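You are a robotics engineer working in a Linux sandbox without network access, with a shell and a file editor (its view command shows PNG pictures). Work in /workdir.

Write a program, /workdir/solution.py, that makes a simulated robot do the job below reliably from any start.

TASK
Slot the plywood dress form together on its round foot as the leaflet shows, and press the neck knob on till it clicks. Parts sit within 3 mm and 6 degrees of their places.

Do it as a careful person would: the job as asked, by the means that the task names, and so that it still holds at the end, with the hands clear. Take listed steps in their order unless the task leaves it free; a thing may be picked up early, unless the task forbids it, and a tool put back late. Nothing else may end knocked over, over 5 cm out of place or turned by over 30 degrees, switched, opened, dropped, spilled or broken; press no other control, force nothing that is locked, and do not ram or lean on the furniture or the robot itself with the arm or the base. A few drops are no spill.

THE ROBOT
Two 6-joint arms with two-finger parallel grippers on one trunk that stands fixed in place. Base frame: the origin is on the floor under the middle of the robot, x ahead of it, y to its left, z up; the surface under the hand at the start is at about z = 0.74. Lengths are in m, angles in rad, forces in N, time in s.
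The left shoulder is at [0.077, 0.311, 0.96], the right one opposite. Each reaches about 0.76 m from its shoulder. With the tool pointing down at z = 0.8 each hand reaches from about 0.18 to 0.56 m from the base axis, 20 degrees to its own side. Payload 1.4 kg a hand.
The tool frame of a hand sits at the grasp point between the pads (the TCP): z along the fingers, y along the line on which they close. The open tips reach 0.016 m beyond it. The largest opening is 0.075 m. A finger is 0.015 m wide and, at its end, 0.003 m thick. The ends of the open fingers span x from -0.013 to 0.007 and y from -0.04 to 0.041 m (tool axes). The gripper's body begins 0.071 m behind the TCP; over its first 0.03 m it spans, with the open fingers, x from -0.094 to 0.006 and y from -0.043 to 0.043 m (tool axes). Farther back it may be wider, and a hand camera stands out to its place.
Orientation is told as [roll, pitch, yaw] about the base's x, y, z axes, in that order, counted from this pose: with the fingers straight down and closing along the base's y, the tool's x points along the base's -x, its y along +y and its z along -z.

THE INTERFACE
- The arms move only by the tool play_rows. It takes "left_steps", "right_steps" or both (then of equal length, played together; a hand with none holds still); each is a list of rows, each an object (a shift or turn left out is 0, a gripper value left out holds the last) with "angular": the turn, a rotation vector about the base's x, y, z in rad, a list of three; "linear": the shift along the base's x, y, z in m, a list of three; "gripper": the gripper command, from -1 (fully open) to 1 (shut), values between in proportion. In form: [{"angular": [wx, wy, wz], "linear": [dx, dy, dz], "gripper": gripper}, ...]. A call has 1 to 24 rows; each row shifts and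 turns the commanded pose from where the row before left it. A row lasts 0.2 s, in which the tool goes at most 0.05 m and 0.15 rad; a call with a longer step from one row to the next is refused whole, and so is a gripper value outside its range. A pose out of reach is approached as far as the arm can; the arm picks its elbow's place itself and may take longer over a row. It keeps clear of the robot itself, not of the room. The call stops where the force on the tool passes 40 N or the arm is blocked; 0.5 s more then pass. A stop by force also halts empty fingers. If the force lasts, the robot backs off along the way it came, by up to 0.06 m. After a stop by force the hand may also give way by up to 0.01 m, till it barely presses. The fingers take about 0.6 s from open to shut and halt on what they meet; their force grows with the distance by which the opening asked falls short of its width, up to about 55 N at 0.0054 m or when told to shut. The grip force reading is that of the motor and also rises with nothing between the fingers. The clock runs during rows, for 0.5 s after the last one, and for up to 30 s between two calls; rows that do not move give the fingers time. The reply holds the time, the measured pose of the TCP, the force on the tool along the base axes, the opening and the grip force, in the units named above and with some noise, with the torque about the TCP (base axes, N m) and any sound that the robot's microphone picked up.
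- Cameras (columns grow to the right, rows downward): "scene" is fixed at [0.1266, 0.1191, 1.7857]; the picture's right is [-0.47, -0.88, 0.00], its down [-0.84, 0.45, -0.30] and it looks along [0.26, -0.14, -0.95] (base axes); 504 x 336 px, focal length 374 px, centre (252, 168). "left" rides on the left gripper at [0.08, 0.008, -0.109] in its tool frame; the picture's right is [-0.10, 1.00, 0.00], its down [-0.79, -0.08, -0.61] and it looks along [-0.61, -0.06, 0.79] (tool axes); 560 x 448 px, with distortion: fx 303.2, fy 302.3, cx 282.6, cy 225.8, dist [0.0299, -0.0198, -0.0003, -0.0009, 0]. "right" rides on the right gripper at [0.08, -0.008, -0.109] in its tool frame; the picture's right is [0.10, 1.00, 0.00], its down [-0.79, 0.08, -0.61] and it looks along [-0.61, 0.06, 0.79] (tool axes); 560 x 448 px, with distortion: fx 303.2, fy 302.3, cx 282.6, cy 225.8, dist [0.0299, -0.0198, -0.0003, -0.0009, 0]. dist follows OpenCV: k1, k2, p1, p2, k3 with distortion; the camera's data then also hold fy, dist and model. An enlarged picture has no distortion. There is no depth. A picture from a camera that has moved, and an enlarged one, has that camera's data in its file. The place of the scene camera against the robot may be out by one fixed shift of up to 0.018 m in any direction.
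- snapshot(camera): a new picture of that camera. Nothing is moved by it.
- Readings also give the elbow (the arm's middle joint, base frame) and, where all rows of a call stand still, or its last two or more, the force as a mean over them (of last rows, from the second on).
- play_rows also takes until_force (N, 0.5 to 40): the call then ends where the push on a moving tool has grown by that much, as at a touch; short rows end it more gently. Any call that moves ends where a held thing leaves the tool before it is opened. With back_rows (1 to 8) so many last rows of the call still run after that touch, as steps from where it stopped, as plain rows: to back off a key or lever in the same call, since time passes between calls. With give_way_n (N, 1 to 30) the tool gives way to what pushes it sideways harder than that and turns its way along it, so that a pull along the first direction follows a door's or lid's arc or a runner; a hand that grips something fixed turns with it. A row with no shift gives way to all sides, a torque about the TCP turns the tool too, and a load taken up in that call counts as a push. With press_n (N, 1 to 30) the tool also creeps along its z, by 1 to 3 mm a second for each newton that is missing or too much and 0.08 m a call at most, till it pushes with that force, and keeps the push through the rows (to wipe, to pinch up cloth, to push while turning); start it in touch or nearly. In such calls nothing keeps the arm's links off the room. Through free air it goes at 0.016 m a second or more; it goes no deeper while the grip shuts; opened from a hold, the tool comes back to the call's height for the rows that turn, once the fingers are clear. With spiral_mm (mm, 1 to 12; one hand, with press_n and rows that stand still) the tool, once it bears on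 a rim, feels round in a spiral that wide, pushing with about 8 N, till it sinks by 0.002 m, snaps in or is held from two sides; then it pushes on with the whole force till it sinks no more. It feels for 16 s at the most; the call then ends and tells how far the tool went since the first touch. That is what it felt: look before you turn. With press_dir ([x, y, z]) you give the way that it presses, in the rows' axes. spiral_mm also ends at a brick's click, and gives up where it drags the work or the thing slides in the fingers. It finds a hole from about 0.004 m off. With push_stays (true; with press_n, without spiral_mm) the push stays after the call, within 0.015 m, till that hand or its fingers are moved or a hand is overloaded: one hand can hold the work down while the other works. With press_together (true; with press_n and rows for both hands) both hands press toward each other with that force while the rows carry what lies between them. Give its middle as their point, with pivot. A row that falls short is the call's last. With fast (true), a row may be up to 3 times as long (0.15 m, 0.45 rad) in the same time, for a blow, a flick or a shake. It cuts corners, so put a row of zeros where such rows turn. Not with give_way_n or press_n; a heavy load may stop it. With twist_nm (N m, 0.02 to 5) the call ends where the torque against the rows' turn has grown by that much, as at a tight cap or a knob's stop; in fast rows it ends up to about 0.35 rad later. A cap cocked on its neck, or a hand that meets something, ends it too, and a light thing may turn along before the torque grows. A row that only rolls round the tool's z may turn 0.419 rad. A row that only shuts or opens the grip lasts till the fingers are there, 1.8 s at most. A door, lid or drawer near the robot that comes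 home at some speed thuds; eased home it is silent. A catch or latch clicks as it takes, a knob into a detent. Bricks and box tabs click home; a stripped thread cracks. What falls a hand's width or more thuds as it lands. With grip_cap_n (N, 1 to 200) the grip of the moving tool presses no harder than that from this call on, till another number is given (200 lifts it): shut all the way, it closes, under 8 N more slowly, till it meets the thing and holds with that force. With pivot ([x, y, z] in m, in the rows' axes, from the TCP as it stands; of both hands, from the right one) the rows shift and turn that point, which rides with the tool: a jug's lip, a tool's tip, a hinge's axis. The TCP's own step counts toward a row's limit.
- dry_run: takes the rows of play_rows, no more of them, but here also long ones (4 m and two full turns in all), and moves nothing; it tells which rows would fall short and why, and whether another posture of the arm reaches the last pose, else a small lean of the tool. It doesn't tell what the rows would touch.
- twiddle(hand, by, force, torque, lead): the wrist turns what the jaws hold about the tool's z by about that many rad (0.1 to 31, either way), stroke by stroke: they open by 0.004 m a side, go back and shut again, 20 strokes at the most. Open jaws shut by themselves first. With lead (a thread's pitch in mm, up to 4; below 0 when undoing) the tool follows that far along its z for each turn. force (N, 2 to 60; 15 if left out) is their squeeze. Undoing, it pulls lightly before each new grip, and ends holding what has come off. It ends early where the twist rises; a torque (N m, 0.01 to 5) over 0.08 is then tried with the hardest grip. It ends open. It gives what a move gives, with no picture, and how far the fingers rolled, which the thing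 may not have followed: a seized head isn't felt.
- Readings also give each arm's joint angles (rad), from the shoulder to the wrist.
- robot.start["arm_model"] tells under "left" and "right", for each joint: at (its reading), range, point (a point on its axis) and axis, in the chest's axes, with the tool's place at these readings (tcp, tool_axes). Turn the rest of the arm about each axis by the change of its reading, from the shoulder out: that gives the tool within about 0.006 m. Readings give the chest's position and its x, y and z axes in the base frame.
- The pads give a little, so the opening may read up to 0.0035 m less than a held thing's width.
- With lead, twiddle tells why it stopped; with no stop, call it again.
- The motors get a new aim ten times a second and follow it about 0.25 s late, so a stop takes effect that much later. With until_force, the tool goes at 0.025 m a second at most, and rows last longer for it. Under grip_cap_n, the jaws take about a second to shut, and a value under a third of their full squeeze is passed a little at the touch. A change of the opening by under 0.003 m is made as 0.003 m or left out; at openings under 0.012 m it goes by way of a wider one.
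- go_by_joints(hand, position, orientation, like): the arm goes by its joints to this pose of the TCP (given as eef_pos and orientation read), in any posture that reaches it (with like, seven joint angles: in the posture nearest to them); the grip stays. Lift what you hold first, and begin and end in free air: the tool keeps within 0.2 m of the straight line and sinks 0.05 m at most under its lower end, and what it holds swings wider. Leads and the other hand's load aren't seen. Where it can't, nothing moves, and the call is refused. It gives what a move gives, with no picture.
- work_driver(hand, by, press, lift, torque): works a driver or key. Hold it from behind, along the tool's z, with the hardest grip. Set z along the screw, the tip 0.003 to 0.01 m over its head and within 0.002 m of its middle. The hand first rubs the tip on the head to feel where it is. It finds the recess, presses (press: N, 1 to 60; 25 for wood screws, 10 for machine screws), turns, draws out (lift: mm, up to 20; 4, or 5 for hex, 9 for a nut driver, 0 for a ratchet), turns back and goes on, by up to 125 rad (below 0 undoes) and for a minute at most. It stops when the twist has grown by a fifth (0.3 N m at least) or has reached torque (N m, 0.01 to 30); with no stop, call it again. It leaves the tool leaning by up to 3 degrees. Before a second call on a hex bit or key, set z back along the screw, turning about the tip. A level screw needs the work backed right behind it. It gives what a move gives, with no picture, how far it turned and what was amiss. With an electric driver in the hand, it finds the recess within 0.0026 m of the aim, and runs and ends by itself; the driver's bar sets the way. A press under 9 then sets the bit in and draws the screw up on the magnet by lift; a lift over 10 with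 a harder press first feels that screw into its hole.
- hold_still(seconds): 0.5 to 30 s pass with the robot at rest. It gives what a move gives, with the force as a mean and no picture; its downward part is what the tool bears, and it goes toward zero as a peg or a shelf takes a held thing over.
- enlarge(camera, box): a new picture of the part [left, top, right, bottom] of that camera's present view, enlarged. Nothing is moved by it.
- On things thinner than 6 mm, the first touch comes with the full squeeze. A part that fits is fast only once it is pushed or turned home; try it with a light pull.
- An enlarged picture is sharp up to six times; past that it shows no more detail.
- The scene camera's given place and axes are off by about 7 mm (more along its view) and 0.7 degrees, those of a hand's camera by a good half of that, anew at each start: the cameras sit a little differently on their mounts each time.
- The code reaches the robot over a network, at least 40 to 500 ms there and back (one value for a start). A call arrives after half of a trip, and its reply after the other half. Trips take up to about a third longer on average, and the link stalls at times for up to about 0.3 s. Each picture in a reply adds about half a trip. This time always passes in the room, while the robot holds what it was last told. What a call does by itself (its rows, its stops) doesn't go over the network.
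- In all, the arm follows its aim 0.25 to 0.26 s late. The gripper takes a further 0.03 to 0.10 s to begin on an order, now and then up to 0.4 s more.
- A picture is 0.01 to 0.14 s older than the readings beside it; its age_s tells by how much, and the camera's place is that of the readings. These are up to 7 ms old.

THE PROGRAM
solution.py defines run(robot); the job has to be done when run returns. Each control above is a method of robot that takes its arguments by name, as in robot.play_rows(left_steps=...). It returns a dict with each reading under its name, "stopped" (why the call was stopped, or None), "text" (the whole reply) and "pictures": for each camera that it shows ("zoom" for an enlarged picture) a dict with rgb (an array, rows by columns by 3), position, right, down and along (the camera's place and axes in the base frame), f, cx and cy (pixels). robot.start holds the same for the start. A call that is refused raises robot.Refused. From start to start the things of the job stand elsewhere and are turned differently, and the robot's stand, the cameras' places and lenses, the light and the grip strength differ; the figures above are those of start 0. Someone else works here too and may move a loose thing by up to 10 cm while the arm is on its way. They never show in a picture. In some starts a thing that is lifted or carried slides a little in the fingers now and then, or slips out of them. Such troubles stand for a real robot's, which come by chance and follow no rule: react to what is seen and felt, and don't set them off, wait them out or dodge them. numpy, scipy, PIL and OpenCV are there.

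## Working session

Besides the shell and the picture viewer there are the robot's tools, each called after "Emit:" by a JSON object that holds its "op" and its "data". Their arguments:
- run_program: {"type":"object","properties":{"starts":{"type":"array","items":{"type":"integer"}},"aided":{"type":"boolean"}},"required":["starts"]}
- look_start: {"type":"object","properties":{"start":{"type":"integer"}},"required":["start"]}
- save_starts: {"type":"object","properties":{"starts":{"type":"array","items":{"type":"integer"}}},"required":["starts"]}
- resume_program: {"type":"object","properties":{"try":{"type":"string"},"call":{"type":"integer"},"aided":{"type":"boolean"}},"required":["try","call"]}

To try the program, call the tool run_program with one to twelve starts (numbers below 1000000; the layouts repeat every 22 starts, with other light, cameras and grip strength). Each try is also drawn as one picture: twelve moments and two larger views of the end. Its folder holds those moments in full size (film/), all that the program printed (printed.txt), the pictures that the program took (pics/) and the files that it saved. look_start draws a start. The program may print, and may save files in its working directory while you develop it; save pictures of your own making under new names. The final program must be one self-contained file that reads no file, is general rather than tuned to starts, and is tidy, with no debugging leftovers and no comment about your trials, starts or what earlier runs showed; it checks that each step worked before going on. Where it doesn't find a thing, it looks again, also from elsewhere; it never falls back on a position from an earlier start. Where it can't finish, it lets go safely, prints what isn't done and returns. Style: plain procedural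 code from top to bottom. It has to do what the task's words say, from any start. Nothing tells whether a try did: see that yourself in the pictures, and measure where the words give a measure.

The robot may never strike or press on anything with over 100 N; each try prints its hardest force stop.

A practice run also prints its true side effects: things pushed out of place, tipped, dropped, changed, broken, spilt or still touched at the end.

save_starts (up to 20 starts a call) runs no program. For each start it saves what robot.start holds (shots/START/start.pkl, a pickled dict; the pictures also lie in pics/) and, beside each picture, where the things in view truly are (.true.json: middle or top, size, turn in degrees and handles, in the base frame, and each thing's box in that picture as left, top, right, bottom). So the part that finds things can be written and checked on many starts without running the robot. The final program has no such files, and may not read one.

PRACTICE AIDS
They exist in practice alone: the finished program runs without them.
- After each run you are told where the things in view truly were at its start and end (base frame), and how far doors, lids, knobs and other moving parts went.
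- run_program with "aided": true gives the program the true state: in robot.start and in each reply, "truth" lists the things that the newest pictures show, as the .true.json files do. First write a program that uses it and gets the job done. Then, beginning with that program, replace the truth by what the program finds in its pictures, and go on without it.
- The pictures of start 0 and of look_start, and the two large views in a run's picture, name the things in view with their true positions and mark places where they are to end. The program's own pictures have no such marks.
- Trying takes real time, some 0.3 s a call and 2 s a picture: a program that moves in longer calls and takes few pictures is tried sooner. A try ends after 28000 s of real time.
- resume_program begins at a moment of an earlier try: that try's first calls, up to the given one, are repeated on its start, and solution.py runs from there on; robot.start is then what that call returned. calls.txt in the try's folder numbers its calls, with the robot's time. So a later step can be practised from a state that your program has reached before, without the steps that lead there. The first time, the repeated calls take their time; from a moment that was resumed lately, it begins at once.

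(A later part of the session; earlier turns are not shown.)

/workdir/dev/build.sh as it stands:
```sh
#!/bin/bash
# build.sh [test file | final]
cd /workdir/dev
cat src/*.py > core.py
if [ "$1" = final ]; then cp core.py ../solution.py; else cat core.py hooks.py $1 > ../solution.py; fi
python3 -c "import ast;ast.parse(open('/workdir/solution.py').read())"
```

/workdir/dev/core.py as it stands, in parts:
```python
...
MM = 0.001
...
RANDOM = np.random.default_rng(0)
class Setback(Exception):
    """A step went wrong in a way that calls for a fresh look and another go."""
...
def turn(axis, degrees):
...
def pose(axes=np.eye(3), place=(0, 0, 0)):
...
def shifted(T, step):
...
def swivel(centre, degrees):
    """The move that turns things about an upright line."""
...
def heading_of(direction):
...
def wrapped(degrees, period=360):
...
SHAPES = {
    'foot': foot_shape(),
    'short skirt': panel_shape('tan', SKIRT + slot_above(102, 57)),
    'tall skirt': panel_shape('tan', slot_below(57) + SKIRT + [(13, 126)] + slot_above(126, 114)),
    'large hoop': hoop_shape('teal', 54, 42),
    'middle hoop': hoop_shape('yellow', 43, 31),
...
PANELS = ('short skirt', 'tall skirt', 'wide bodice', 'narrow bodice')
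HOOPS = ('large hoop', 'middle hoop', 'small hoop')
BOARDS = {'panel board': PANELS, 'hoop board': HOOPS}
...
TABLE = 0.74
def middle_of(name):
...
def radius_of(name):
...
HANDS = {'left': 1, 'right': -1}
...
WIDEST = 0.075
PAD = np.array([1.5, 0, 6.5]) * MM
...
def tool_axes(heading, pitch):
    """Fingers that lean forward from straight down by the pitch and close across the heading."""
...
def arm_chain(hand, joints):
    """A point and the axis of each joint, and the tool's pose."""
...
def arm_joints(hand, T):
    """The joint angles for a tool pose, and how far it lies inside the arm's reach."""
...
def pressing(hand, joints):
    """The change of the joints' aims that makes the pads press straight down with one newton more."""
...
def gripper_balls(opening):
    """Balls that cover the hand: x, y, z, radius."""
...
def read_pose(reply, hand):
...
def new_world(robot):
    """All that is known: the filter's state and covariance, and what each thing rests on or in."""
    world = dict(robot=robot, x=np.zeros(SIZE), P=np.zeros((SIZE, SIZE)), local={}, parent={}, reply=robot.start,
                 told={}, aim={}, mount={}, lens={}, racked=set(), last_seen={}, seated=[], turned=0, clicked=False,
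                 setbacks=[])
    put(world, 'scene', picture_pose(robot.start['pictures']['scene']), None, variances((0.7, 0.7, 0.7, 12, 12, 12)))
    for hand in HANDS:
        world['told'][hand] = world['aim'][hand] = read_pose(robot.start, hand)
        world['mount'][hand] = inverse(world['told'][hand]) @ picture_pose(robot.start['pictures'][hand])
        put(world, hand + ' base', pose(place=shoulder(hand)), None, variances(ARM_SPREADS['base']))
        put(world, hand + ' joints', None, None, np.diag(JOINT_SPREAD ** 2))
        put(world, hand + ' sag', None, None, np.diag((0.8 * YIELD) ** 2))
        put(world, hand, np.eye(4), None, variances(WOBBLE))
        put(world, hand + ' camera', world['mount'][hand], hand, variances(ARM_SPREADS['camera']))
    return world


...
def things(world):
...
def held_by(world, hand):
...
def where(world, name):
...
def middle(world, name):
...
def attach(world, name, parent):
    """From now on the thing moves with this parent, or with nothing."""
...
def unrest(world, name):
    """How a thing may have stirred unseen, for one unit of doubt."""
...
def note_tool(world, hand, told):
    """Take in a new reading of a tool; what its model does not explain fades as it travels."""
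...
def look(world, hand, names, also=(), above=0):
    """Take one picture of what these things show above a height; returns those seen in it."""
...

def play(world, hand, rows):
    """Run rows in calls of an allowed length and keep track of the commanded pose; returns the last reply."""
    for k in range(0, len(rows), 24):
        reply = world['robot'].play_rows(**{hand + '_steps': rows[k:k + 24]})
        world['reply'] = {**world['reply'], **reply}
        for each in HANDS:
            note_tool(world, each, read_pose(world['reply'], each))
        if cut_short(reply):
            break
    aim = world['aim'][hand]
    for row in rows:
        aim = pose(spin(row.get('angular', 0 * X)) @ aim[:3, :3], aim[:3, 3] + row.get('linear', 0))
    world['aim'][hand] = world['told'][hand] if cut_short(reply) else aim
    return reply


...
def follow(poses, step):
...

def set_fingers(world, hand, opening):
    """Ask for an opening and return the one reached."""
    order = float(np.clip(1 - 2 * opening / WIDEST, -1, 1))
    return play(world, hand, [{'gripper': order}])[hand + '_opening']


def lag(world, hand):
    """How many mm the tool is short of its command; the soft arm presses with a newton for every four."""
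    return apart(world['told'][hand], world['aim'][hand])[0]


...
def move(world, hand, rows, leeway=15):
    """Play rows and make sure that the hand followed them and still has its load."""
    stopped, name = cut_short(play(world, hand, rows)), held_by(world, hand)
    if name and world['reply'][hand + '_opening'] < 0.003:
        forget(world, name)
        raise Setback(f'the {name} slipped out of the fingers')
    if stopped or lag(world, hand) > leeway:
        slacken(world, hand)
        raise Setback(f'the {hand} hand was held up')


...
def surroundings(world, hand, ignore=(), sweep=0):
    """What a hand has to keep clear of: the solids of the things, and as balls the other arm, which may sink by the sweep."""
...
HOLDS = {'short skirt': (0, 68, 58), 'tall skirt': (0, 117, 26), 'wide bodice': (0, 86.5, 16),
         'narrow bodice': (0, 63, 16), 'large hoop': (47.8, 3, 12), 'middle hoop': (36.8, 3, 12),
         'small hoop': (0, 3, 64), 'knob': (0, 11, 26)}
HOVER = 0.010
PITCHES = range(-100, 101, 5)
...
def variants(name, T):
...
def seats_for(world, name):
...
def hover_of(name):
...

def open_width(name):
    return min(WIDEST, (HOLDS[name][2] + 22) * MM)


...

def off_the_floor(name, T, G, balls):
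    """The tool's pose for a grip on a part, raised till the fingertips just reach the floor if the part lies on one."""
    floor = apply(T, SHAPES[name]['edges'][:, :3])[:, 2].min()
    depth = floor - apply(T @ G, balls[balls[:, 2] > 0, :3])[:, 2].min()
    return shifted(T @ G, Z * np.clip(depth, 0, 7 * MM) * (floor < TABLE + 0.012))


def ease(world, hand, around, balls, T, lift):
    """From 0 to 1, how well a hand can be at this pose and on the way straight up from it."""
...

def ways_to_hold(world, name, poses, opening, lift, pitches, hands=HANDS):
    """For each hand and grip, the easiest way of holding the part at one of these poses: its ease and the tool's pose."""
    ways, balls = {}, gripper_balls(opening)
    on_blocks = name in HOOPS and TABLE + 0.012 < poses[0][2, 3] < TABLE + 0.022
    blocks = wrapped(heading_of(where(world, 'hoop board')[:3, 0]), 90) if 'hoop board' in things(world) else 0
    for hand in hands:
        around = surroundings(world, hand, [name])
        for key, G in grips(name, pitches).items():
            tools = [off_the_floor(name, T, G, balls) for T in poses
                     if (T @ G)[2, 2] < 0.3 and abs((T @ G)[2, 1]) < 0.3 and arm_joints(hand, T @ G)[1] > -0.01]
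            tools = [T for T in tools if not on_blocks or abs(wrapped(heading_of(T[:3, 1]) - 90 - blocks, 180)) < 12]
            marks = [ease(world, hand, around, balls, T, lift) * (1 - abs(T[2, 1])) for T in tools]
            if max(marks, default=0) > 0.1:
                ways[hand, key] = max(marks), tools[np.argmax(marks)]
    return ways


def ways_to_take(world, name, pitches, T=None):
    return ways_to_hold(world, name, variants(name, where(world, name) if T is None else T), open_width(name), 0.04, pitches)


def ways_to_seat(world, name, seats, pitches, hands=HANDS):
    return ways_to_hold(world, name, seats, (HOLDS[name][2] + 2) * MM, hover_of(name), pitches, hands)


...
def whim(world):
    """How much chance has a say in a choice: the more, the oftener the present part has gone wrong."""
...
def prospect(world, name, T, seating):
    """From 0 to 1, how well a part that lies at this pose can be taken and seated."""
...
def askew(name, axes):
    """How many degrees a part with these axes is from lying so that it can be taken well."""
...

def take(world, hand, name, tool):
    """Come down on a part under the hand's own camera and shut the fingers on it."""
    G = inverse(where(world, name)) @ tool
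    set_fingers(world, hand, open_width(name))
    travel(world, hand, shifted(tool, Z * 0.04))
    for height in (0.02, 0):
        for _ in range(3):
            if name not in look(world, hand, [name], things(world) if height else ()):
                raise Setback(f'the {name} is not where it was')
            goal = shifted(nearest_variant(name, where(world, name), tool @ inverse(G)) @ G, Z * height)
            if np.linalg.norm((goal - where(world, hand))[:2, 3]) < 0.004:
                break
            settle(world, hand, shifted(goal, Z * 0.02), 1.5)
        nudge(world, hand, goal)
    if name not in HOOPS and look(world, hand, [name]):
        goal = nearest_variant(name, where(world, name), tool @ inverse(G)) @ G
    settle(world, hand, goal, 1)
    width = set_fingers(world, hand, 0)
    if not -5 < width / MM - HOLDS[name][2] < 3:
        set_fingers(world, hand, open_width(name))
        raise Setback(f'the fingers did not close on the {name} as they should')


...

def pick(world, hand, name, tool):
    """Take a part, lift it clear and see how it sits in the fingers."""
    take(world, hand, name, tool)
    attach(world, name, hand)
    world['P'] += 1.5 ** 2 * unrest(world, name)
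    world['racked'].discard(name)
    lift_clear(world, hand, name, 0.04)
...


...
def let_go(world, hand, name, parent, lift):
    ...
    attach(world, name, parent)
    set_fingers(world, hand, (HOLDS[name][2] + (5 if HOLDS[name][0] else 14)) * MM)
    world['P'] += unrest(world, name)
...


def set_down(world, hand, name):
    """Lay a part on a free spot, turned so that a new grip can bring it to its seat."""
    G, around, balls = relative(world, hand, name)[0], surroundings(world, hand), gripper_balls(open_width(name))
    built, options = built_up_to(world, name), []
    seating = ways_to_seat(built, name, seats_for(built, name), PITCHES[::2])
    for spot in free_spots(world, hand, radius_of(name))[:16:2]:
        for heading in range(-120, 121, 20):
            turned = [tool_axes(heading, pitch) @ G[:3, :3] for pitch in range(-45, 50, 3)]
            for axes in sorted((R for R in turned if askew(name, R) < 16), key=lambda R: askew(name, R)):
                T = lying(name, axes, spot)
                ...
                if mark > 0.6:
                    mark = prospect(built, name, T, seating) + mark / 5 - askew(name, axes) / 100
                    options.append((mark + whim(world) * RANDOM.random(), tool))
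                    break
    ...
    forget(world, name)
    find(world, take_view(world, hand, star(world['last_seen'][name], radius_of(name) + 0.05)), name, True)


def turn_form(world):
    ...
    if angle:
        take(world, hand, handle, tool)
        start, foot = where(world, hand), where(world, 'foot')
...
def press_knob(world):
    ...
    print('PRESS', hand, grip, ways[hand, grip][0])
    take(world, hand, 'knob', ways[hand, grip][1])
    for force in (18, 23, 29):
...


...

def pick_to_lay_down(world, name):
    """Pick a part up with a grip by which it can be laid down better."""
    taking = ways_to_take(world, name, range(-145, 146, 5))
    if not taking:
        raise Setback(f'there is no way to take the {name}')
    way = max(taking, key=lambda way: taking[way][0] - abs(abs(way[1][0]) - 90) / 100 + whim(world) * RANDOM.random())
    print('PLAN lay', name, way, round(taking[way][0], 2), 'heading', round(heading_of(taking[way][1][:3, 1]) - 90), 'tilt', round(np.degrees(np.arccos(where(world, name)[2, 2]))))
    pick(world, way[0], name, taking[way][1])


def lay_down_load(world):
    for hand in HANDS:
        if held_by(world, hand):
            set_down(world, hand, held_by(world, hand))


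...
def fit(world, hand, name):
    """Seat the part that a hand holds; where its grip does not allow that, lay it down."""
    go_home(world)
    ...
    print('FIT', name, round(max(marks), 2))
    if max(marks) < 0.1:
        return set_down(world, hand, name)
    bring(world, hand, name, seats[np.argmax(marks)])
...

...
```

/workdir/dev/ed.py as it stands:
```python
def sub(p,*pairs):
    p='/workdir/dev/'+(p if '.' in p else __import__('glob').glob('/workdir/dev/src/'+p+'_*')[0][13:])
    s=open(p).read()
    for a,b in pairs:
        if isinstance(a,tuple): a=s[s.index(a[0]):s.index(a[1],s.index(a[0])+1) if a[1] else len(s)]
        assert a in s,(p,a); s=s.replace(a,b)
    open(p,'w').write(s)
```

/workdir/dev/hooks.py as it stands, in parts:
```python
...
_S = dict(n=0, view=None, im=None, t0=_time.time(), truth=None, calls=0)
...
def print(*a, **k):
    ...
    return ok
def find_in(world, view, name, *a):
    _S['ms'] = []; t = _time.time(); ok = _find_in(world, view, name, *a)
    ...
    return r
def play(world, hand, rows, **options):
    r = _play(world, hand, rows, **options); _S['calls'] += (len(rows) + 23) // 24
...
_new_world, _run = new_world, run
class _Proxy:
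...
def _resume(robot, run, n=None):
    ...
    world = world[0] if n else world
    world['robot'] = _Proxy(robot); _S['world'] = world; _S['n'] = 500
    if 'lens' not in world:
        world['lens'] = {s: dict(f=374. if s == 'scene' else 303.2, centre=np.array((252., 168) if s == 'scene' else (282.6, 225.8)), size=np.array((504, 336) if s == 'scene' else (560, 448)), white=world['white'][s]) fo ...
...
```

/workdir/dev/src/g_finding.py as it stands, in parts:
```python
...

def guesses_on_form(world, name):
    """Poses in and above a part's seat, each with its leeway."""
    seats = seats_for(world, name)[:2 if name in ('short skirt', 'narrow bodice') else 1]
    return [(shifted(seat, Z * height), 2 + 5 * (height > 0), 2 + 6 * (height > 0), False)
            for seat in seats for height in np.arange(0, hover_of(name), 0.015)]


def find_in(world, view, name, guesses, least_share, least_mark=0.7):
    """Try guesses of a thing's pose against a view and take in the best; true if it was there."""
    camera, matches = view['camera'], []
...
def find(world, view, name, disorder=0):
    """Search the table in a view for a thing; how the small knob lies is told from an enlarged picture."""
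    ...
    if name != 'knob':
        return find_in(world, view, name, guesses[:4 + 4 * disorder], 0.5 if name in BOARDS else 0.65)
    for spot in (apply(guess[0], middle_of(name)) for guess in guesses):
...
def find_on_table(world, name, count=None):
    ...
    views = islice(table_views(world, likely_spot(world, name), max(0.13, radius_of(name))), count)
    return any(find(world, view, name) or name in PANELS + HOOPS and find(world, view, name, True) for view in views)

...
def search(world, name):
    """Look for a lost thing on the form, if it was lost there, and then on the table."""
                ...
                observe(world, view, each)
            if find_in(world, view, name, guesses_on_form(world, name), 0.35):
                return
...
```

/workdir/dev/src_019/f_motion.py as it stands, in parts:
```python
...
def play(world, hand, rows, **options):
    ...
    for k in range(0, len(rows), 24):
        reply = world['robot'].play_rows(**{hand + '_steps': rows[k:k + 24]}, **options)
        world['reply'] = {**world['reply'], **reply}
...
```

```bash
cd /workdir/dev; python3 - <<'E'
from ed import sub
sub('d',("seated=[], turned=0, clicked=False,\n                 setbacks=[])","seated=[], turned=0, clicked=False,\n                 setbacks=[], width=0, fumbles=0)"))
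sub('f',
("def play(world, hand, rows):","def play(world, hand, rows, **options):"),
("play_rows(**{hand + '_steps': rows[k:k + 24]})","play_rows(**{hand + '_steps': rows[k:k + 24]}, **options)"),
(("def set_fingers(","def lag("),'''def set_fingers(world, hand, opening, **options):
    """Ask for an opening and return the one reached."""
    order = float(np.clip(1 - 2 * opening / WIDEST, -1, 1))
    return play(world, hand, [{'gripper': order}], **options)[hand + '_opening']


'''),
("_opening'] < 0.003:","_opening'] < MM:"))
sub('g',
("0.5 if name in BOARDS else 0.65)","0.5 if name in BOARDS else 0.65,\n                       0.8 if disorder else 0.7)"),
("def find_in(world, view, name, guesses, least_share, least_mark=0.7):","def find_in(world, view, name, guesses, least_share, least_mark):"),
("guesses_on_form(world, name), 0.35)","guesses_on_form(world, name), 0.35, 0.7)"),
("    return any(find(world, view, name) or name in PANELS + HOOPS and find(world, view, name, True) for view in views)",
 "    disorders = range(3 if name in PANELS + HOOPS else 1)\n    return any(find(world, view, name, disorder) for view in views for disorder in disorders)"),
(("def guesses_on_form(","def find_in("),'''def guesses_on_form(world, name):
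    """Poses in and above a part's seat, each with its leeway; a hoop may also hang aslant."""
    seats = seats_for(world, name)[:2 if name in ('short skirt', 'narrow bodice') else 1]
    slants = [np.eye(3)] + [turn(Z, angle) @ turn(X, 22) for angle in range(0, 360, 60) if name in HOOPS]
    return [(seat @ pose(slant, Z * height), 2 + 5 * (height > 0), 2 + 6 * (height > 0), False)
            for seat in seats for slant in slants for height in np.arange(0, hover_of(name), 0.015)]


'''))
sub('h',
("HOVER = 0.010","""# Further heights and widths at which a panel can be taken out of an awkward place.
SPARE_HOLDS = {'short skirt': ((6, 44), (93, 32)), 'tall skirt': ((6, 44), (68, 58)), 'wide bodice': ((8, 25), (51, 43)),
               'narrow bodice': ((3, 27), (48, 24))}
HOVER = 0.010"""),
(("def open_width(","def off_the_floor("),'''def open_for(width):
    return min(WIDEST, (width + 22) * MM)


def grip_at(point, axes):
    return pose(axes, point - axes @ PAD)


def grips(name, pitches):
    """Poses of the tool in a part's frame, by pitch and side; the fingers close across the part's axis."""
    radius, height, _ = HOLDS[name]
    return {(pitch, side): grip_at(np.array([side, 0, height]) * MM, tool_axes(90, pitch))
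            for pitch in pitches for side in {radius, -radius}}


def spare_grips(name):
    """For each width, grips that only serve to move a panel: across it at other heights, and on its faces."""
    slants = [(pitch, side) for pitch in range(-180, 180, 10) for side in (1, -1)]
    points, found = SHAPES[name]['edges'][:, :3] - middle_of(name), {4: {}}
    for height, width in SPARE_HOLDS[name]:
        found[width] = {(pitch, side): grip_at(Z * height * MM, tool_axes(90 * side, pitch)) for pitch, side in slants}
    for pitch, side in slants:
        axes = tool_axes(90 + 90 * side, pitch)
        entry = (points @ axes[:, 2])[np.abs(points @ axes[:, 0]) < 0.006].min()
        found[4][pitch, side] = grip_at(middle_of(name) + axes[:, 2] * (entry + 0.009), axes)
    return found


'''),
("def ways_to_hold(world, name, poses, opening, lift, pitches, hands=HANDS):","def ways_to_hold(world, name, poses, choice, opening, lift, hands=HANDS):"),
("for key, G in grips(name, pitches).items():","for key, G in choice.items():"),
("abs((T @ G)[2, 1]) < 0.3 and","abs((T @ G)[2, 1]) < 0.5 and"),
("    return ways_to_hold(world, name, variants(name, where(world, name) if T is None else T), open_width(name), 0.04, pitches)",
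 "    poses = variants(name, where(world, name) if T is None else T)\n    return ways_to_hold(world, name, poses, grips(name, pitches), open_for(HOLDS[name][2]), 0.04)"),
("seats, (HOLDS[name][2] + 2) * MM, hover_of(name), pitches, hands)","seats, grips(name, pitches), (HOLDS[name][2] + 2) * MM, hover_of(name), hands)"),
)
sub('i',
("def take(world, hand, name, tool):","def take(world, hand, name, tool, width):"),
("    set_fingers(world, hand, open_width(name))\n    travel","    set_fingers(world, hand, open_for(width))\n    travel"),
(("    width = set_fingers(world, hand, 0)","        raise Setback(f'the fingers did not close"),
'''    gently = name in PANELS and abs(where(world, name)[2, 1]) > 0.9
    world['width'], world['fumbles'] = width, 0
    if not max(1, width - 5) < set_fingers(world, hand, 0, grip_cap_n=15 if gently else 200) / MM < width + 3:
        set_fingers(world, hand, open_for(width))
'''),
("def pick(world, hand, name, tool):","def pick(world, hand, name, tool, width):"),
("    take(world, hand, name, tool)\n    attach","    take(world, hand, name, tool, width)\n    attach"),
("(HOLDS[name][2] + (5 if HOLDS[name][0] else 14)) * MM)","(world['width'] + (5 if HOLDS[name][0] else 14)) * MM)"),
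("take(world, hand, handle, tool)","take(world, hand, handle, tool, HOLDS[handle][2])"),
("take(world, hand, 'knob', ways[hand, grip][1])","take(world, hand, 'knob', ways[hand, grip][1], HOLDS['knob'][2])"),
("gripper_balls(open_width(name))\n","gripper_balls(open_for(world['width']))\n    lean = turn(X, 25 if world['width'] < 5 else 0)\n"),
("tool_axes(heading, pitch) @ G[:3, :3] for","tool_axes(heading, pitch) @ lean @ G[:3, :3] for"),
("if askew(name, R) < 16), key","if askew(name, R) < 75), key"),
("                    mark = prospect(built, name, T, seating) + mark / 5 - askew(name, axes) / 100\n",
 "                    mark = mark / 5 - askew(name, axes) / 100 + (askew(name, axes) < 16 and prospect(built, name, T, seating))\n"),
("radius_of(name) + 0.05)), name, True)","radius_of(name) + 0.05)), name, 1)"),
)
sub('j',
(("def pick_to_lay_down(","def lay_down_load("),'''def pick_to_lay_down(world, name):
    """Pick a part up with a grip by which it can be laid down better, if need be with a spare one."""
    usual = HOLDS[name][2]
    taking = {(usual, *way): found for way, found in ways_to_take(world, name, range(-145, 146, 5)).items()}
    for width, choice in spare_grips(name).items() if name in PANELS else ():
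        ways = ways_to_hold(world, name, [where(world, name)], choice, open_for(width), 0.04)
        taking.update({(width, *way): (mark - 0.4, tool) for way, (mark, tool) in ways.items()})
    if not taking:
        raise Setback(f'there is no way to take the {name}')
    way = max(taking, key=lambda way: taking[way][0] - abs(abs(way[2][0]) - 90) / 100 + whim(world) * RANDOM.random())
    print('PLAN lay', name, way, round(taking[way][0], 2), 'heading', round(heading_of(taking[way][1][:3, 1]) - 90), 'tilt', round(np.degrees(np.arccos(where(world, name)[2, 2]))))
    pick(world, way[1], name, taking[way][1], way[0])


'''),
("    pick(world, way[0], name, taking[way][1])\n\n\ndef fit","    pick(world, way[0], name, taking[way][1], HOLDS[name][2])\n\n\ndef fit"),
('''where its grip does not allow that, lay it down."""''','''where its grip does not allow that or it keeps failing, lay it down."""'''),
("    if max(marks) < 0.1:\n","    world['fumbles'] += 1\n    if max(marks) < 0.1 or world['width'] != HOLDS[name][2] or world['fumbles'] % 3 == 0:\n"),
)
sub('hooks.py',("    world['robot'] = _Proxy(robot); _S['world'] = world; _S['n'] = 500","    world['robot'] = _Proxy(robot); _S['world'] = world; _S['n'] = 500\n    world.setdefault('width', 0); world.setdefault('fumbles', 0)"))
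E
grep -n "open_width" src/*.py; ./build.sh; grep -n "" ../runs/024_start9/calls.txt | sed -n '98,116p' | cut -c1-150; grep -n "^-- view 2[1-6]" ../runs/024_start9/log.txt
```

```text
98:98 182.7 s play_rows
99:99 186.6 s play_rows
100:100 188.2 s play_rows
101:101 188.5 s dry_run
102:102 193.9 s play_rows
103:103 196.0 s play_rows
104:104 196.2 s enlarge
105:105 198.0 s play_rows
106:106 198.2 s enlarge
107:107 200.0 s play_rows
108:108 200.1 s enlarge
109:109 202.1 s play_rows
110:110 204.0 s play_rows
111:111 205.8 s play_rows
112:112 207.7 s play_rows
113:113 209.6 s play_rows
114:114 211.5 s play_rows
115:115 212.7 s play_rows
116:116 214.2 s play_rows
127:-- view 21 scene f=785 call 89 t=80
144:-- view 22 left f=355 call 96 t=86
150:-- view 23 left f=614 call 104 t=93
153:-- view 24 left f=567 call 106 t=94
156:-- view 25 left f=508 call 108 t=95
173:-- view 26 right f=1292 call 127 t=106
1240:-- view 210 left f=602 call 763 t=636
1249:-- view 211 right f=1023 call 766 t=639
1255:-- view 212 left f=843 call 767 t=641
1265:-- view 213 right f=1223 call 777 t=652
1268:-- view 214 right f=1221 call 779 t=655
1271:-- view 215 right f=1193 call 781 t=656
1277:-- view 216 right f=1141 call 786 t=661
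1283:-- view 217 left f=894 call 793 t=672
1288:-- view 218 right f=551 call 794 t=673
1300:-- view 219 left f=1018 call 801 t=682
1305:-- view 220 right f=609 call 802 t=683
1313:-- view 221 left f=1022 call 805 t=686
1317:-- view 222 right f=604 call 806 t=687
1326:-- view 223 left f=1016 call 810 t=691
1330:-- view 224 right f=604 call 811 t=692
1337:-- view 225 left f=1050 call 813 t=694
1342:-- view 226 right f=601 call 814 t=695
1350:-- view 227 left f=974 call 817 t=697
1355:-- view 228 right f=686 call 818 t=698
1366:-- view 229 left f=1267 call 828 t=706
1372:-- view 230 left f=1252 call 830 t=708
1375:-- view 231 left f=1203 call 832 t=709
1383:-- view 232 left f=515 call 841 t=717
1396:-- view 233 right f=517 call 849 t=724
```

```bash
cd /workdir/dev; cat > t12.py <<'E'

def _test(robot):
    world = _resume(robot, '024_start9', 25)
    for h in HANDS: note_tool(world, h, read_pose(robot.start, h)); world['aim'][h] = world['told'][h]
    r = set_fingers(world, 'left', 0, grip_cap_n=15); print('SAY closed', r, world['reply']['left_finger_force'], world['reply']['left_eef_pos'])
    attach(world, 'short skirt', 'left'); world['P'] += 1.5 ** 2 * unrest(world, 'short skirt')
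    play(world, 'left', [{'linear': [0, 0, 0.007]}] * 7); print('SAY lifted', world['reply']['left_opening'], look(world, 'left', ['short skirt']))
    play(world, 'left', [{'linear': [0, 0, 0.02], 'angular': [0.07, -0.09, 0]}] * 8); print('SAY swung', world['reply']['left_opening'], look(world, 'left', ['short skirt']))
    r = set_fingers(world, 'left', 0, grip_cap_n=200); print('SAY hard', r, world['reply']['left_finger_force'], look(world, 'left', ['short skirt']))
E
./build.sh t12.py
```

```text
(no output)
```

Emit:
{"op": "resume_program", "data": {"try": "024_start9", "call": 114}}

```text
start 9: the program ran to its end; ended at 221 s after 7 calls; force stops 0; side effects: df skirt a is still touched; picture: runs/028_start9/film.png
truly, at the start (base frame, m): weighted round foot middle [0.476, 0.0, 0.751], turned -79.0 degrees; short skirt panel middle [0.457, 0.272, 0.799], turned -88.0 degrees; tall skirt panel middle [0.612, 0.277, 0.811], turned -88.0 degrees; wide bodice panel middle [0.536, 0.325, 0.792], turned -88.0 degrees; narrow bodice panel middle [0.539, 0.223, 0.78], turned -88.0 degrees; large hoop middle [0.616, -0.223, 0.758], turned -90.0 degrees; middle hoop middle [0.476, -0.274, 0.758], turned -90.0 degrees; small hoop middle [0.507, -0.147, 0.758], turned -90.0 degrees; neck knob middle [0.571, -0.312, 0.761], turned -125.0 degrees; dress hoop board middle [0.546, -0.212, 0.748], turned -90.0 degrees; cardboard base middle [0.503, -0.433, 0.745], turned 79.0 degrees; dress panel board middle [0.517, 0.274, 0.75], turned -88.0 degrees
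truly, at the end (base frame, m): weighted round foot middle [0.476, 0.0, 0.751], turned -79.0 degrees; short skirt panel middle [0.375, -0.042, 0.904], turned -52.0 degrees; tall skirt panel middle [0.612, 0.277, 0.811], turned -88.0 degrees; wide bodice panel middle [0.536, 0.325, 0.792], turned -88.0 degrees; narrow bodice panel middle [0.539, 0.223, 0.78], turned -88.0 degrees; large hoop middle [0.616, -0.223, 0.758], turned -90.0 degrees; middle hoop middle [0.476, -0.274, 0.758], turned -90.0 degrees; small hoop middle [0.507, -0.147, 0.758], turned -90.0 degrees; neck knob middle [0.571, -0.312, 0.761], turned -125.0 degrees; dress hoop board middle [0.546, -0.212, 0.748], turned -90.0 degrees; cardboard base middle [0.503, -0.433, 0.745], turned 79.0 degrees; dress panel board middle [0.517, 0.274, 0.75], turned -88.0 degrees
[v500 c1] SAY stopped in row 1 (left hand): the held thing left the tool; the commanded pose is now the measured one []
[v500 c1] SAY closed 0.0392 0.0 [0.3721, -0.049, 0.761]
[v501 c3] SAY lifted 0.0374 {'short skirt'}
[v501 c4] SAY None ['left hand out of reach, approached as far as the arm can: row 8 (row 8: joint 4 at its end (1 is at the shoulder); short by 0.02 m and 0.122 rad)']
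[v502 c5] SAY swung 0.0374 {'short skirt'}
[v503 c7] SAY hard 0.0367 57.7 {'short skirt'}
views 503 calls 7 real 68 sim 220.6
```

```bash
cd /workdir; ls runs/028_start9 runs/028_start9/film; cat runs/028_start9/log.txt | cut -c1-200; FLIP=0 COLS=3 SC=1 python3 dev/mont.py /tmp/m.png runs/024_start9/v025.jpg runs/028_start9/v501.jpg runs/028_start9/v503.jpg runs/024_start9/v070.jpg runs/024_start9/v071.jpg runs/024_start9/v019.jpg
```

```text
runs/028_start9:
calls.txt
film
film.png
log.txt
pics
printed.txt
solution.py
v501.jpg
v502.jpg
v503.jpg
w501.pkl
w502.pkl
w503.pkl
wend.pkl

runs/028_start9/film:
00_0s.png
01_20s.png
02_33s.png
03_57s.png
04_74s.png
05_91s.png
06_102s.png
07_121s.png
08_144s.png
09_172s.png
10_194s.png
11_221s.png
   play left 1 rows [0. 0. 0.] 1.0 at [372.1 -49.  761. ] F [-4.1, 1.0, 2.3] open 0.0392 lag 0 stopped in row 1 (left hand): the held thing left the tool; the commanded pose is now the measured one  [
SAY stopped in row 1 (left hand): the held thing left the tool; the commanded pose is now the measured one []
SAY closed 0.0392 0.0 [0.3721, -0.049, 0.761]
   play left 7 rows [ 0.  0. 49.]  at [372.6 -49.2 803.8] F [-5.2, 2.6, 0.6] open 0.0374 lag 6   
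-- view 501 left f=492 call 3 t=65
   saw  short skirt n3 sup 0.98 col 0.95 share 0.91 off [-28.84   0.42  -0.44] [ -2.39 -38.85   4.84]
SAY lifted 0.0374 {'short skirt'}
   play left 8 rows [  0.   0. 160.]  at [371.4 -48.7 948.4] F [0.5, 0.1, -0.6] open 0.0374 lag 0   ['left hand out of reach, approached as far as the arm can: row 8 (row 8: joint 4 at its end (1 is a
SAY None ['left hand out of reach, approached as far as the arm can: row 8 (row 8: joint 4 at its end (1 is at the shoulder); short by 0.02 m and 0.122 rad)']
-- view 502 left f=610 call 5 t=67
   saw  short skirt n1 sup 0.94 col 0.99 share 0.91 off [-2.14  0.04 -0.06] [-0.07 -3.4   0.03]
SAY swung 0.0374 {'short skirt'}
   play left 1 rows [0. 0. 0.] 1.0 at [370.8 -47.9 947.1] F [-4.3, 7.3, -2.9] open 0.0367 lag 2   
-- view 503 left f=625 call 7 t=68
   saw  short skirt n1 sup 0.92 col 0.99 share 0.90 off [-0.25  0.01 -0.01] [ 0.   -0.31 -0.08]
SAY hard 0.0367 57.7 {'short skirt'}
```

View /tmp/m.png

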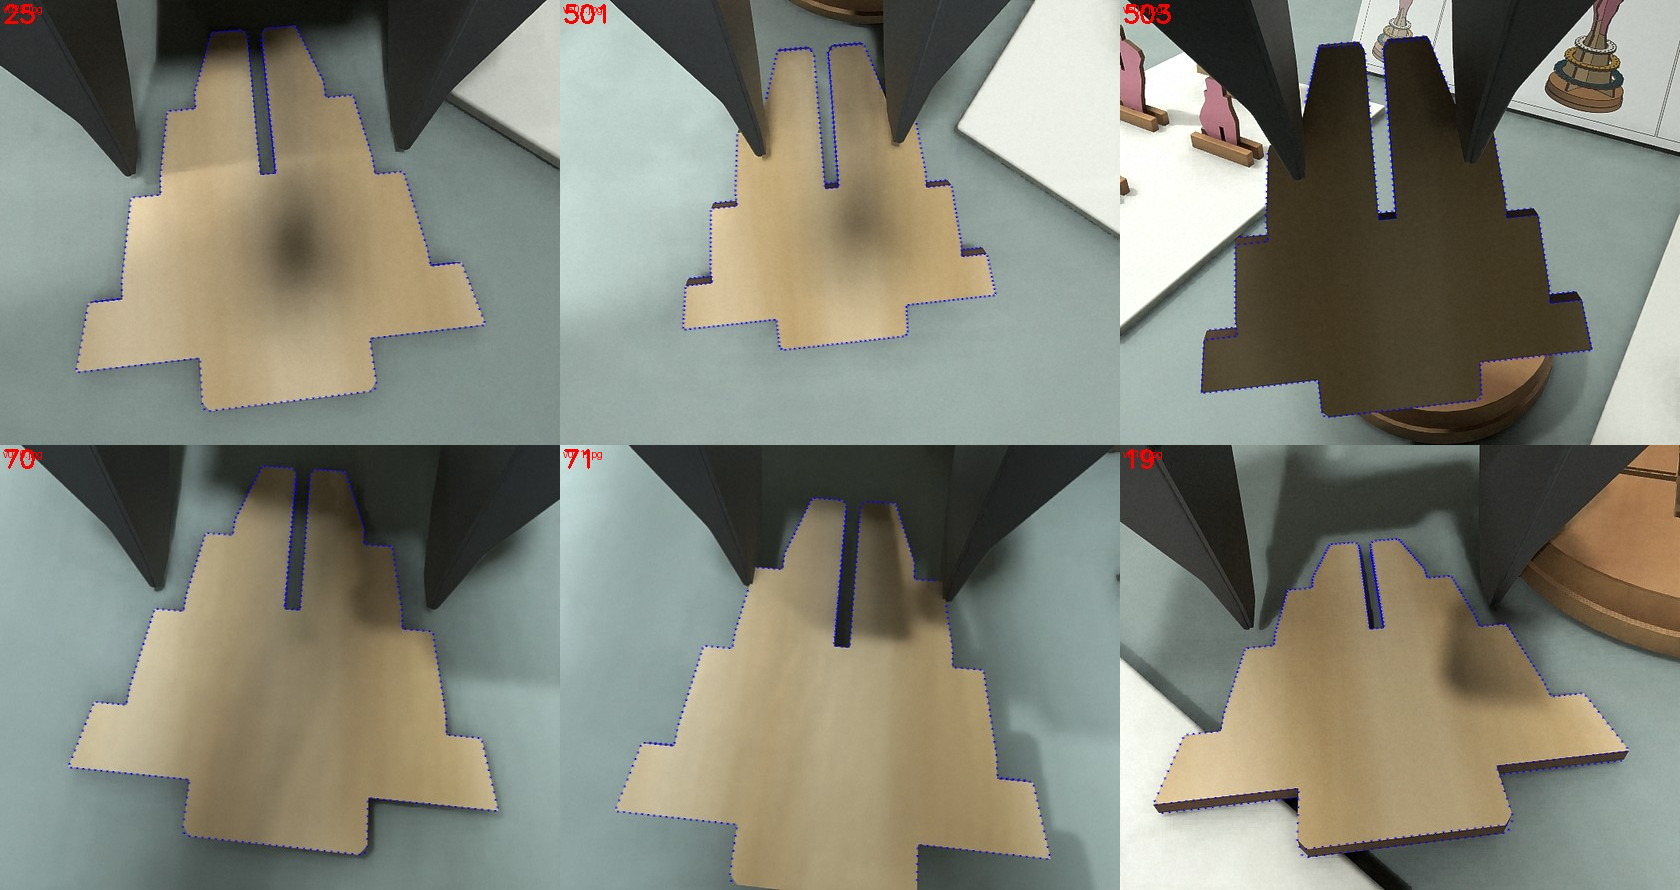

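```bash
cd /workdir/dev; cat > t12.py <<'E'

def _test(robot):
    world = _resume(robot, '024_start9', 25); hand = 'left'
    for h in HANDS: note_tool(world, h, read_pose(robot.start, h)); world['aim'][h] = world['told'][h]
    joints = arm_joints(hand, world['told'][hand])[0]
    aims = [arm_chain(hand, joints + pressing(hand, joints) * part)[2] for part in np.linspace(0, 6, 4)]
    rows = follow(aims, 0.02) + [{'gripper': 1}] + follow(aims[::-1], 0.02)
    r = play(world, hand, rows); print('SAY closed', r['left_opening'], world['reply']['left_finger_force'], world['reply']['left_eef_pos'])
    attach(world, 'short skirt', 'left'); world['P'] += 1.5 ** 2 * unrest(world, 'short skirt')
    play(world, 'left', [{'linear': [0, 0, 0.007]}] * 7); print('SAY lifted', world['reply']['left_opening'], look(world, 'left', ['short skirt']))
E
./build.sh t12.py
```

```text
(no output)
```

Emit:
{"op": "resume_program", "data": {"try": "024_start9", "call": 114}}

```text
start 9: the program ran to its end; ended at 216 s after 3 calls; force stops 0; side effects: none; picture: runs/029_start9/film.png
truly, at the start (base frame, m): weighted round foot middle [0.476, 0.0, 0.751], turned -79.0 degrees; short skirt panel middle [0.457, 0.272, 0.799], turned -88.0 degrees; tall skirt panel middle [0.612, 0.277, 0.811], turned -88.0 degrees; wide bodice panel middle [0.536, 0.325, 0.792], turned -88.0 degrees; narrow bodice panel middle [0.539, 0.223, 0.78], turned -88.0 degrees; large hoop middle [0.616, -0.223, 0.758], turned -90.0 degrees; middle hoop middle [0.476, -0.274, 0.758], turned -90.0 degrees; small hoop middle [0.507, -0.147, 0.758], turned -90.0 degrees; neck knob middle [0.571, -0.312, 0.761], turned -125.0 degrees; dress hoop board middle [0.546, -0.212, 0.748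], turned -90.0 degrees; cardboard base middle [0.503, -0.433, 0.745], turned 79.0 degrees; dress panel board middle [0.517, 0.274, 0.75], turned -88.0 degrees
truly, at the end (base frame, m): weighted round foot middle [0.476, 0.0, 0.751], turned -79.0 degrees; short skirt panel middle [0.356, -0.073, 0.742], turned -56.0 degrees; tall skirt panel middle [0.612, 0.277, 0.811], turned -88.0 degrees; wide bodice panel middle [0.536, 0.325, 0.792], turned -88.0 degrees; narrow bodice panel middle [0.539, 0.223, 0.78], turned -88.0 degrees; large hoop middle [0.616, -0.223, 0.758], turned -90.0 degrees; middle hoop middle [0.476, -0.274, 0.758], turned -90.0 degrees; small hoop middle [0.507, -0.147, 0.758], turned -90.0 degrees; neck knob middle [0.571, -0.312, 0.761], turned -125.0 degrees; dress hoop board middle [0.546, -0.212, 0.748], turned -90.0 degrees; cardboard base middle [0.503, -0.433, 0.745], turned 79.0 degrees; dress panel board middle [0.517, 0.274, 0.75], turned -88.0 degrees; dress form leaflet middle [0.81, 0.025, 0.873], turned -90.0 degrees
[v500 c1] SAY closed 0.0 45.1 [0.3747, -0.049, 0.7616]
[v501 c3] SAY lifted 0.0 set()
views 501 calls 3 real 3 sim 216.0
```

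```bash
cd /workdir; cat runs/029_start9/log.txt | cut -c1-220
```

```text
   play left 7 rows [0. 0. 0.]  at [374.7 -49.  761.6] F [2.8, -1.0, 3.2] open 0.0 lag 6   
SAY closed 0.0 45.1 [0.3747, -0.049, 0.7616]
   play left 7 rows [ 0.  0. 49.]  at [368.  -49.7 796.2] F [0.8, -0.3, -0.9] open 0.0 lag 11   
-- view 501 left f=499 call 3 t=2
   MISS short skirt n3 sup 0.47 col 0.72 share 0.78 off [-8.91 -3.72 -4.88] [ -7.52 -25.93   1.75]
SAY lifted 0.0 set()
```

```bash
cd /workdir/dev; python3 - <<'E'
from ed import sub
sub('f',
("def play(world, hand, rows, **options):","def play(world, hand, rows):"),
("rows[k:k + 24]}, **options)","rows[k:k + 24]})"),
("def set_fingers(world, hand, opening, **options):","def set_fingers(world, hand, opening):"),
("[{'gripper': order}], **options)","[{'gripper': order}])"))
sub('i',
("    gently = name in PANELS and abs(where(world, name)[2, 1]) > 0.9\n",""),
(", grip_cap_n=15 if gently else 200",""),
("world['width'], world['fumbles'] = width, 0","world['width'], world['goes'] = width, 0"),
("PITCHES[::2]","PITCHES[1::2]"))
sub('d',("fumbles=0","goes=0"))
sub('j',("world['fumbles']","world['goes']"))
sub('hooks.py',("'fumbles'","'goes'"))
sub('h',
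(("def ways_to_hold(","def ways_to_take("),'''def ways_to_hold(world, name, poses, choice, opening, lift, hands=HANDS):
    """For each hand and grip, the easiest way of holding the part at one of these poses: its ease and the tool's pose.

    The fingers have to pass between the blocks under a hoop, and only upright ones hold a flat skirt by its slanted edges.
    """
    ways, balls = {}, gripper_balls(opening)
    on_blocks = name in HOOPS and TABLE + 0.012 < poses[0][2, 3] < TABLE + 0.022
    blocks = wrapped(heading_of(where(world, 'hoop board')[:3, 0]), 90) if 'hoop board' in things(world) else 0
    flattest = -0.95 if name == 'short skirt' and abs(poses[0][2, 1]) > 0.98 else 0.3
    for hand in hands:
        around = surroundings(world, hand, [name])
        for key, G in choice.items():
            tools = [off_the_floor(name, T, G, balls) for T in poses
                     if (T @ G)[2, 2] < flattest and abs((T @ G)[2, 1]) < 0.5 and arm_joints(hand, T @ G)[1] > -0.01]
            tools = [T for T in tools if not on_blocks or abs(wrapped(heading_of(T[:3, 1]) - 90 - blocks, 180)) < 12]
            marks = [ease(world, hand, around, balls, T, lift) * (1 - abs(T[2, 1])) for T in tools]
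            if max(marks, default=0) > 0.1:
                ways[hand, key] = max(marks), tools[np.argmax(marks)]
    return ways


'''))
E
cat > t10.py <<'E'

# fault injection: drops and shifted beliefs
import re as _re
_move, _bring, _lower, _lift_clear, _fetch, _fit, _press = move, bring, lower, lift_clear, fetch, fit, press_knob
def _drop(world, hand):
    name = held_by(world, hand); _S['faults'].pop(0)
    print('SAY DROP', name, middle(world, name) * 1000)
    play(world, hand, [{'gripper': float(np.clip(1 - 2 * (world['reply'][hand + '_opening'] + 0.012) / WIDEST, -1, 1))}, {}, {}])
    play(world, hand, [{'gripper': 1}])
def _due(name, phase):
    return _S['faults'] and _S['faults'][0][:2] == (name, phase)
def move(world, hand, rows, leeway=15):
    if _due(held_by(world, hand), _S.get('phase')) and len(rows) > 3:
        k = max(1, int(len(rows) * _S['faults'][0][2]))
        play(world, hand, rows[:k]); _drop(world, hand); rows = [{}]
    return _move(world, hand, rows, leeway)
def _phased(f, phase):
    def g(*a):
        _S['phase'] = phase
        try: return f(*a)
        finally: _S['phase'] = None
    return g
bring, lift_clear, lower = _phased(bring, 'carry'), _phased(lift_clear, 'lift'), _phased(lower, 'lower')
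def _shift(world, name, phase):
    if _due(name, phase):
        _, _, thing, dx, dy, a = _S['faults'].pop(0); T = where(world, thing)
        world['local'][thing] = shifted(swivel(T[:3, 3], a) @ T, np.array([dx, dy, 0])); print('SAY SHIFT', thing, dx, dy, a)
def fetch(world, name):
    _shift(world, name, 'fetch'); return _fetch(world, name)
def fit(world, hand, name):
    _shift(world, name, 'fit'); return _fit(world, hand, name)
def press_knob(world):
    _shift(world, 'knob', 'press'); return _press(world)
def _test(robot):
    _S['faults'] = list(_PLAN[int(_re.search(r'start(\d+)', _os.getcwd()).group(1))]); print('SAY', _S['faults'])
    _run(robot)
_PLAN = {
 0: [('short skirt', 'fit', 'foot', 0.04, -0.06, 20), ('tall skirt', 'fetch', 'tall skirt', -0.05, -0.05, 25), ('large hoop', 'fetch', 'large hoop', -0.03, -0.07, 0), ('wide bodice', 'fit', 'foot', -0.04, 0.05, 15)],
 3: [('large hoop', 'fit', 'foot', 0.03, -0.07, -15), ('small hoop', 'lower', 0.3), ('narrow bodice', 'fetch', 'foot', 0.05, 0.0, 10), ('knob', 'carry', 0.5)],
 11: [('wide bodice', 'carry', 0.4)],
 7: [('tall skirt', 'carry', 0.6)],
}
E
./build.sh t10.py
```

```text
(no output)
```

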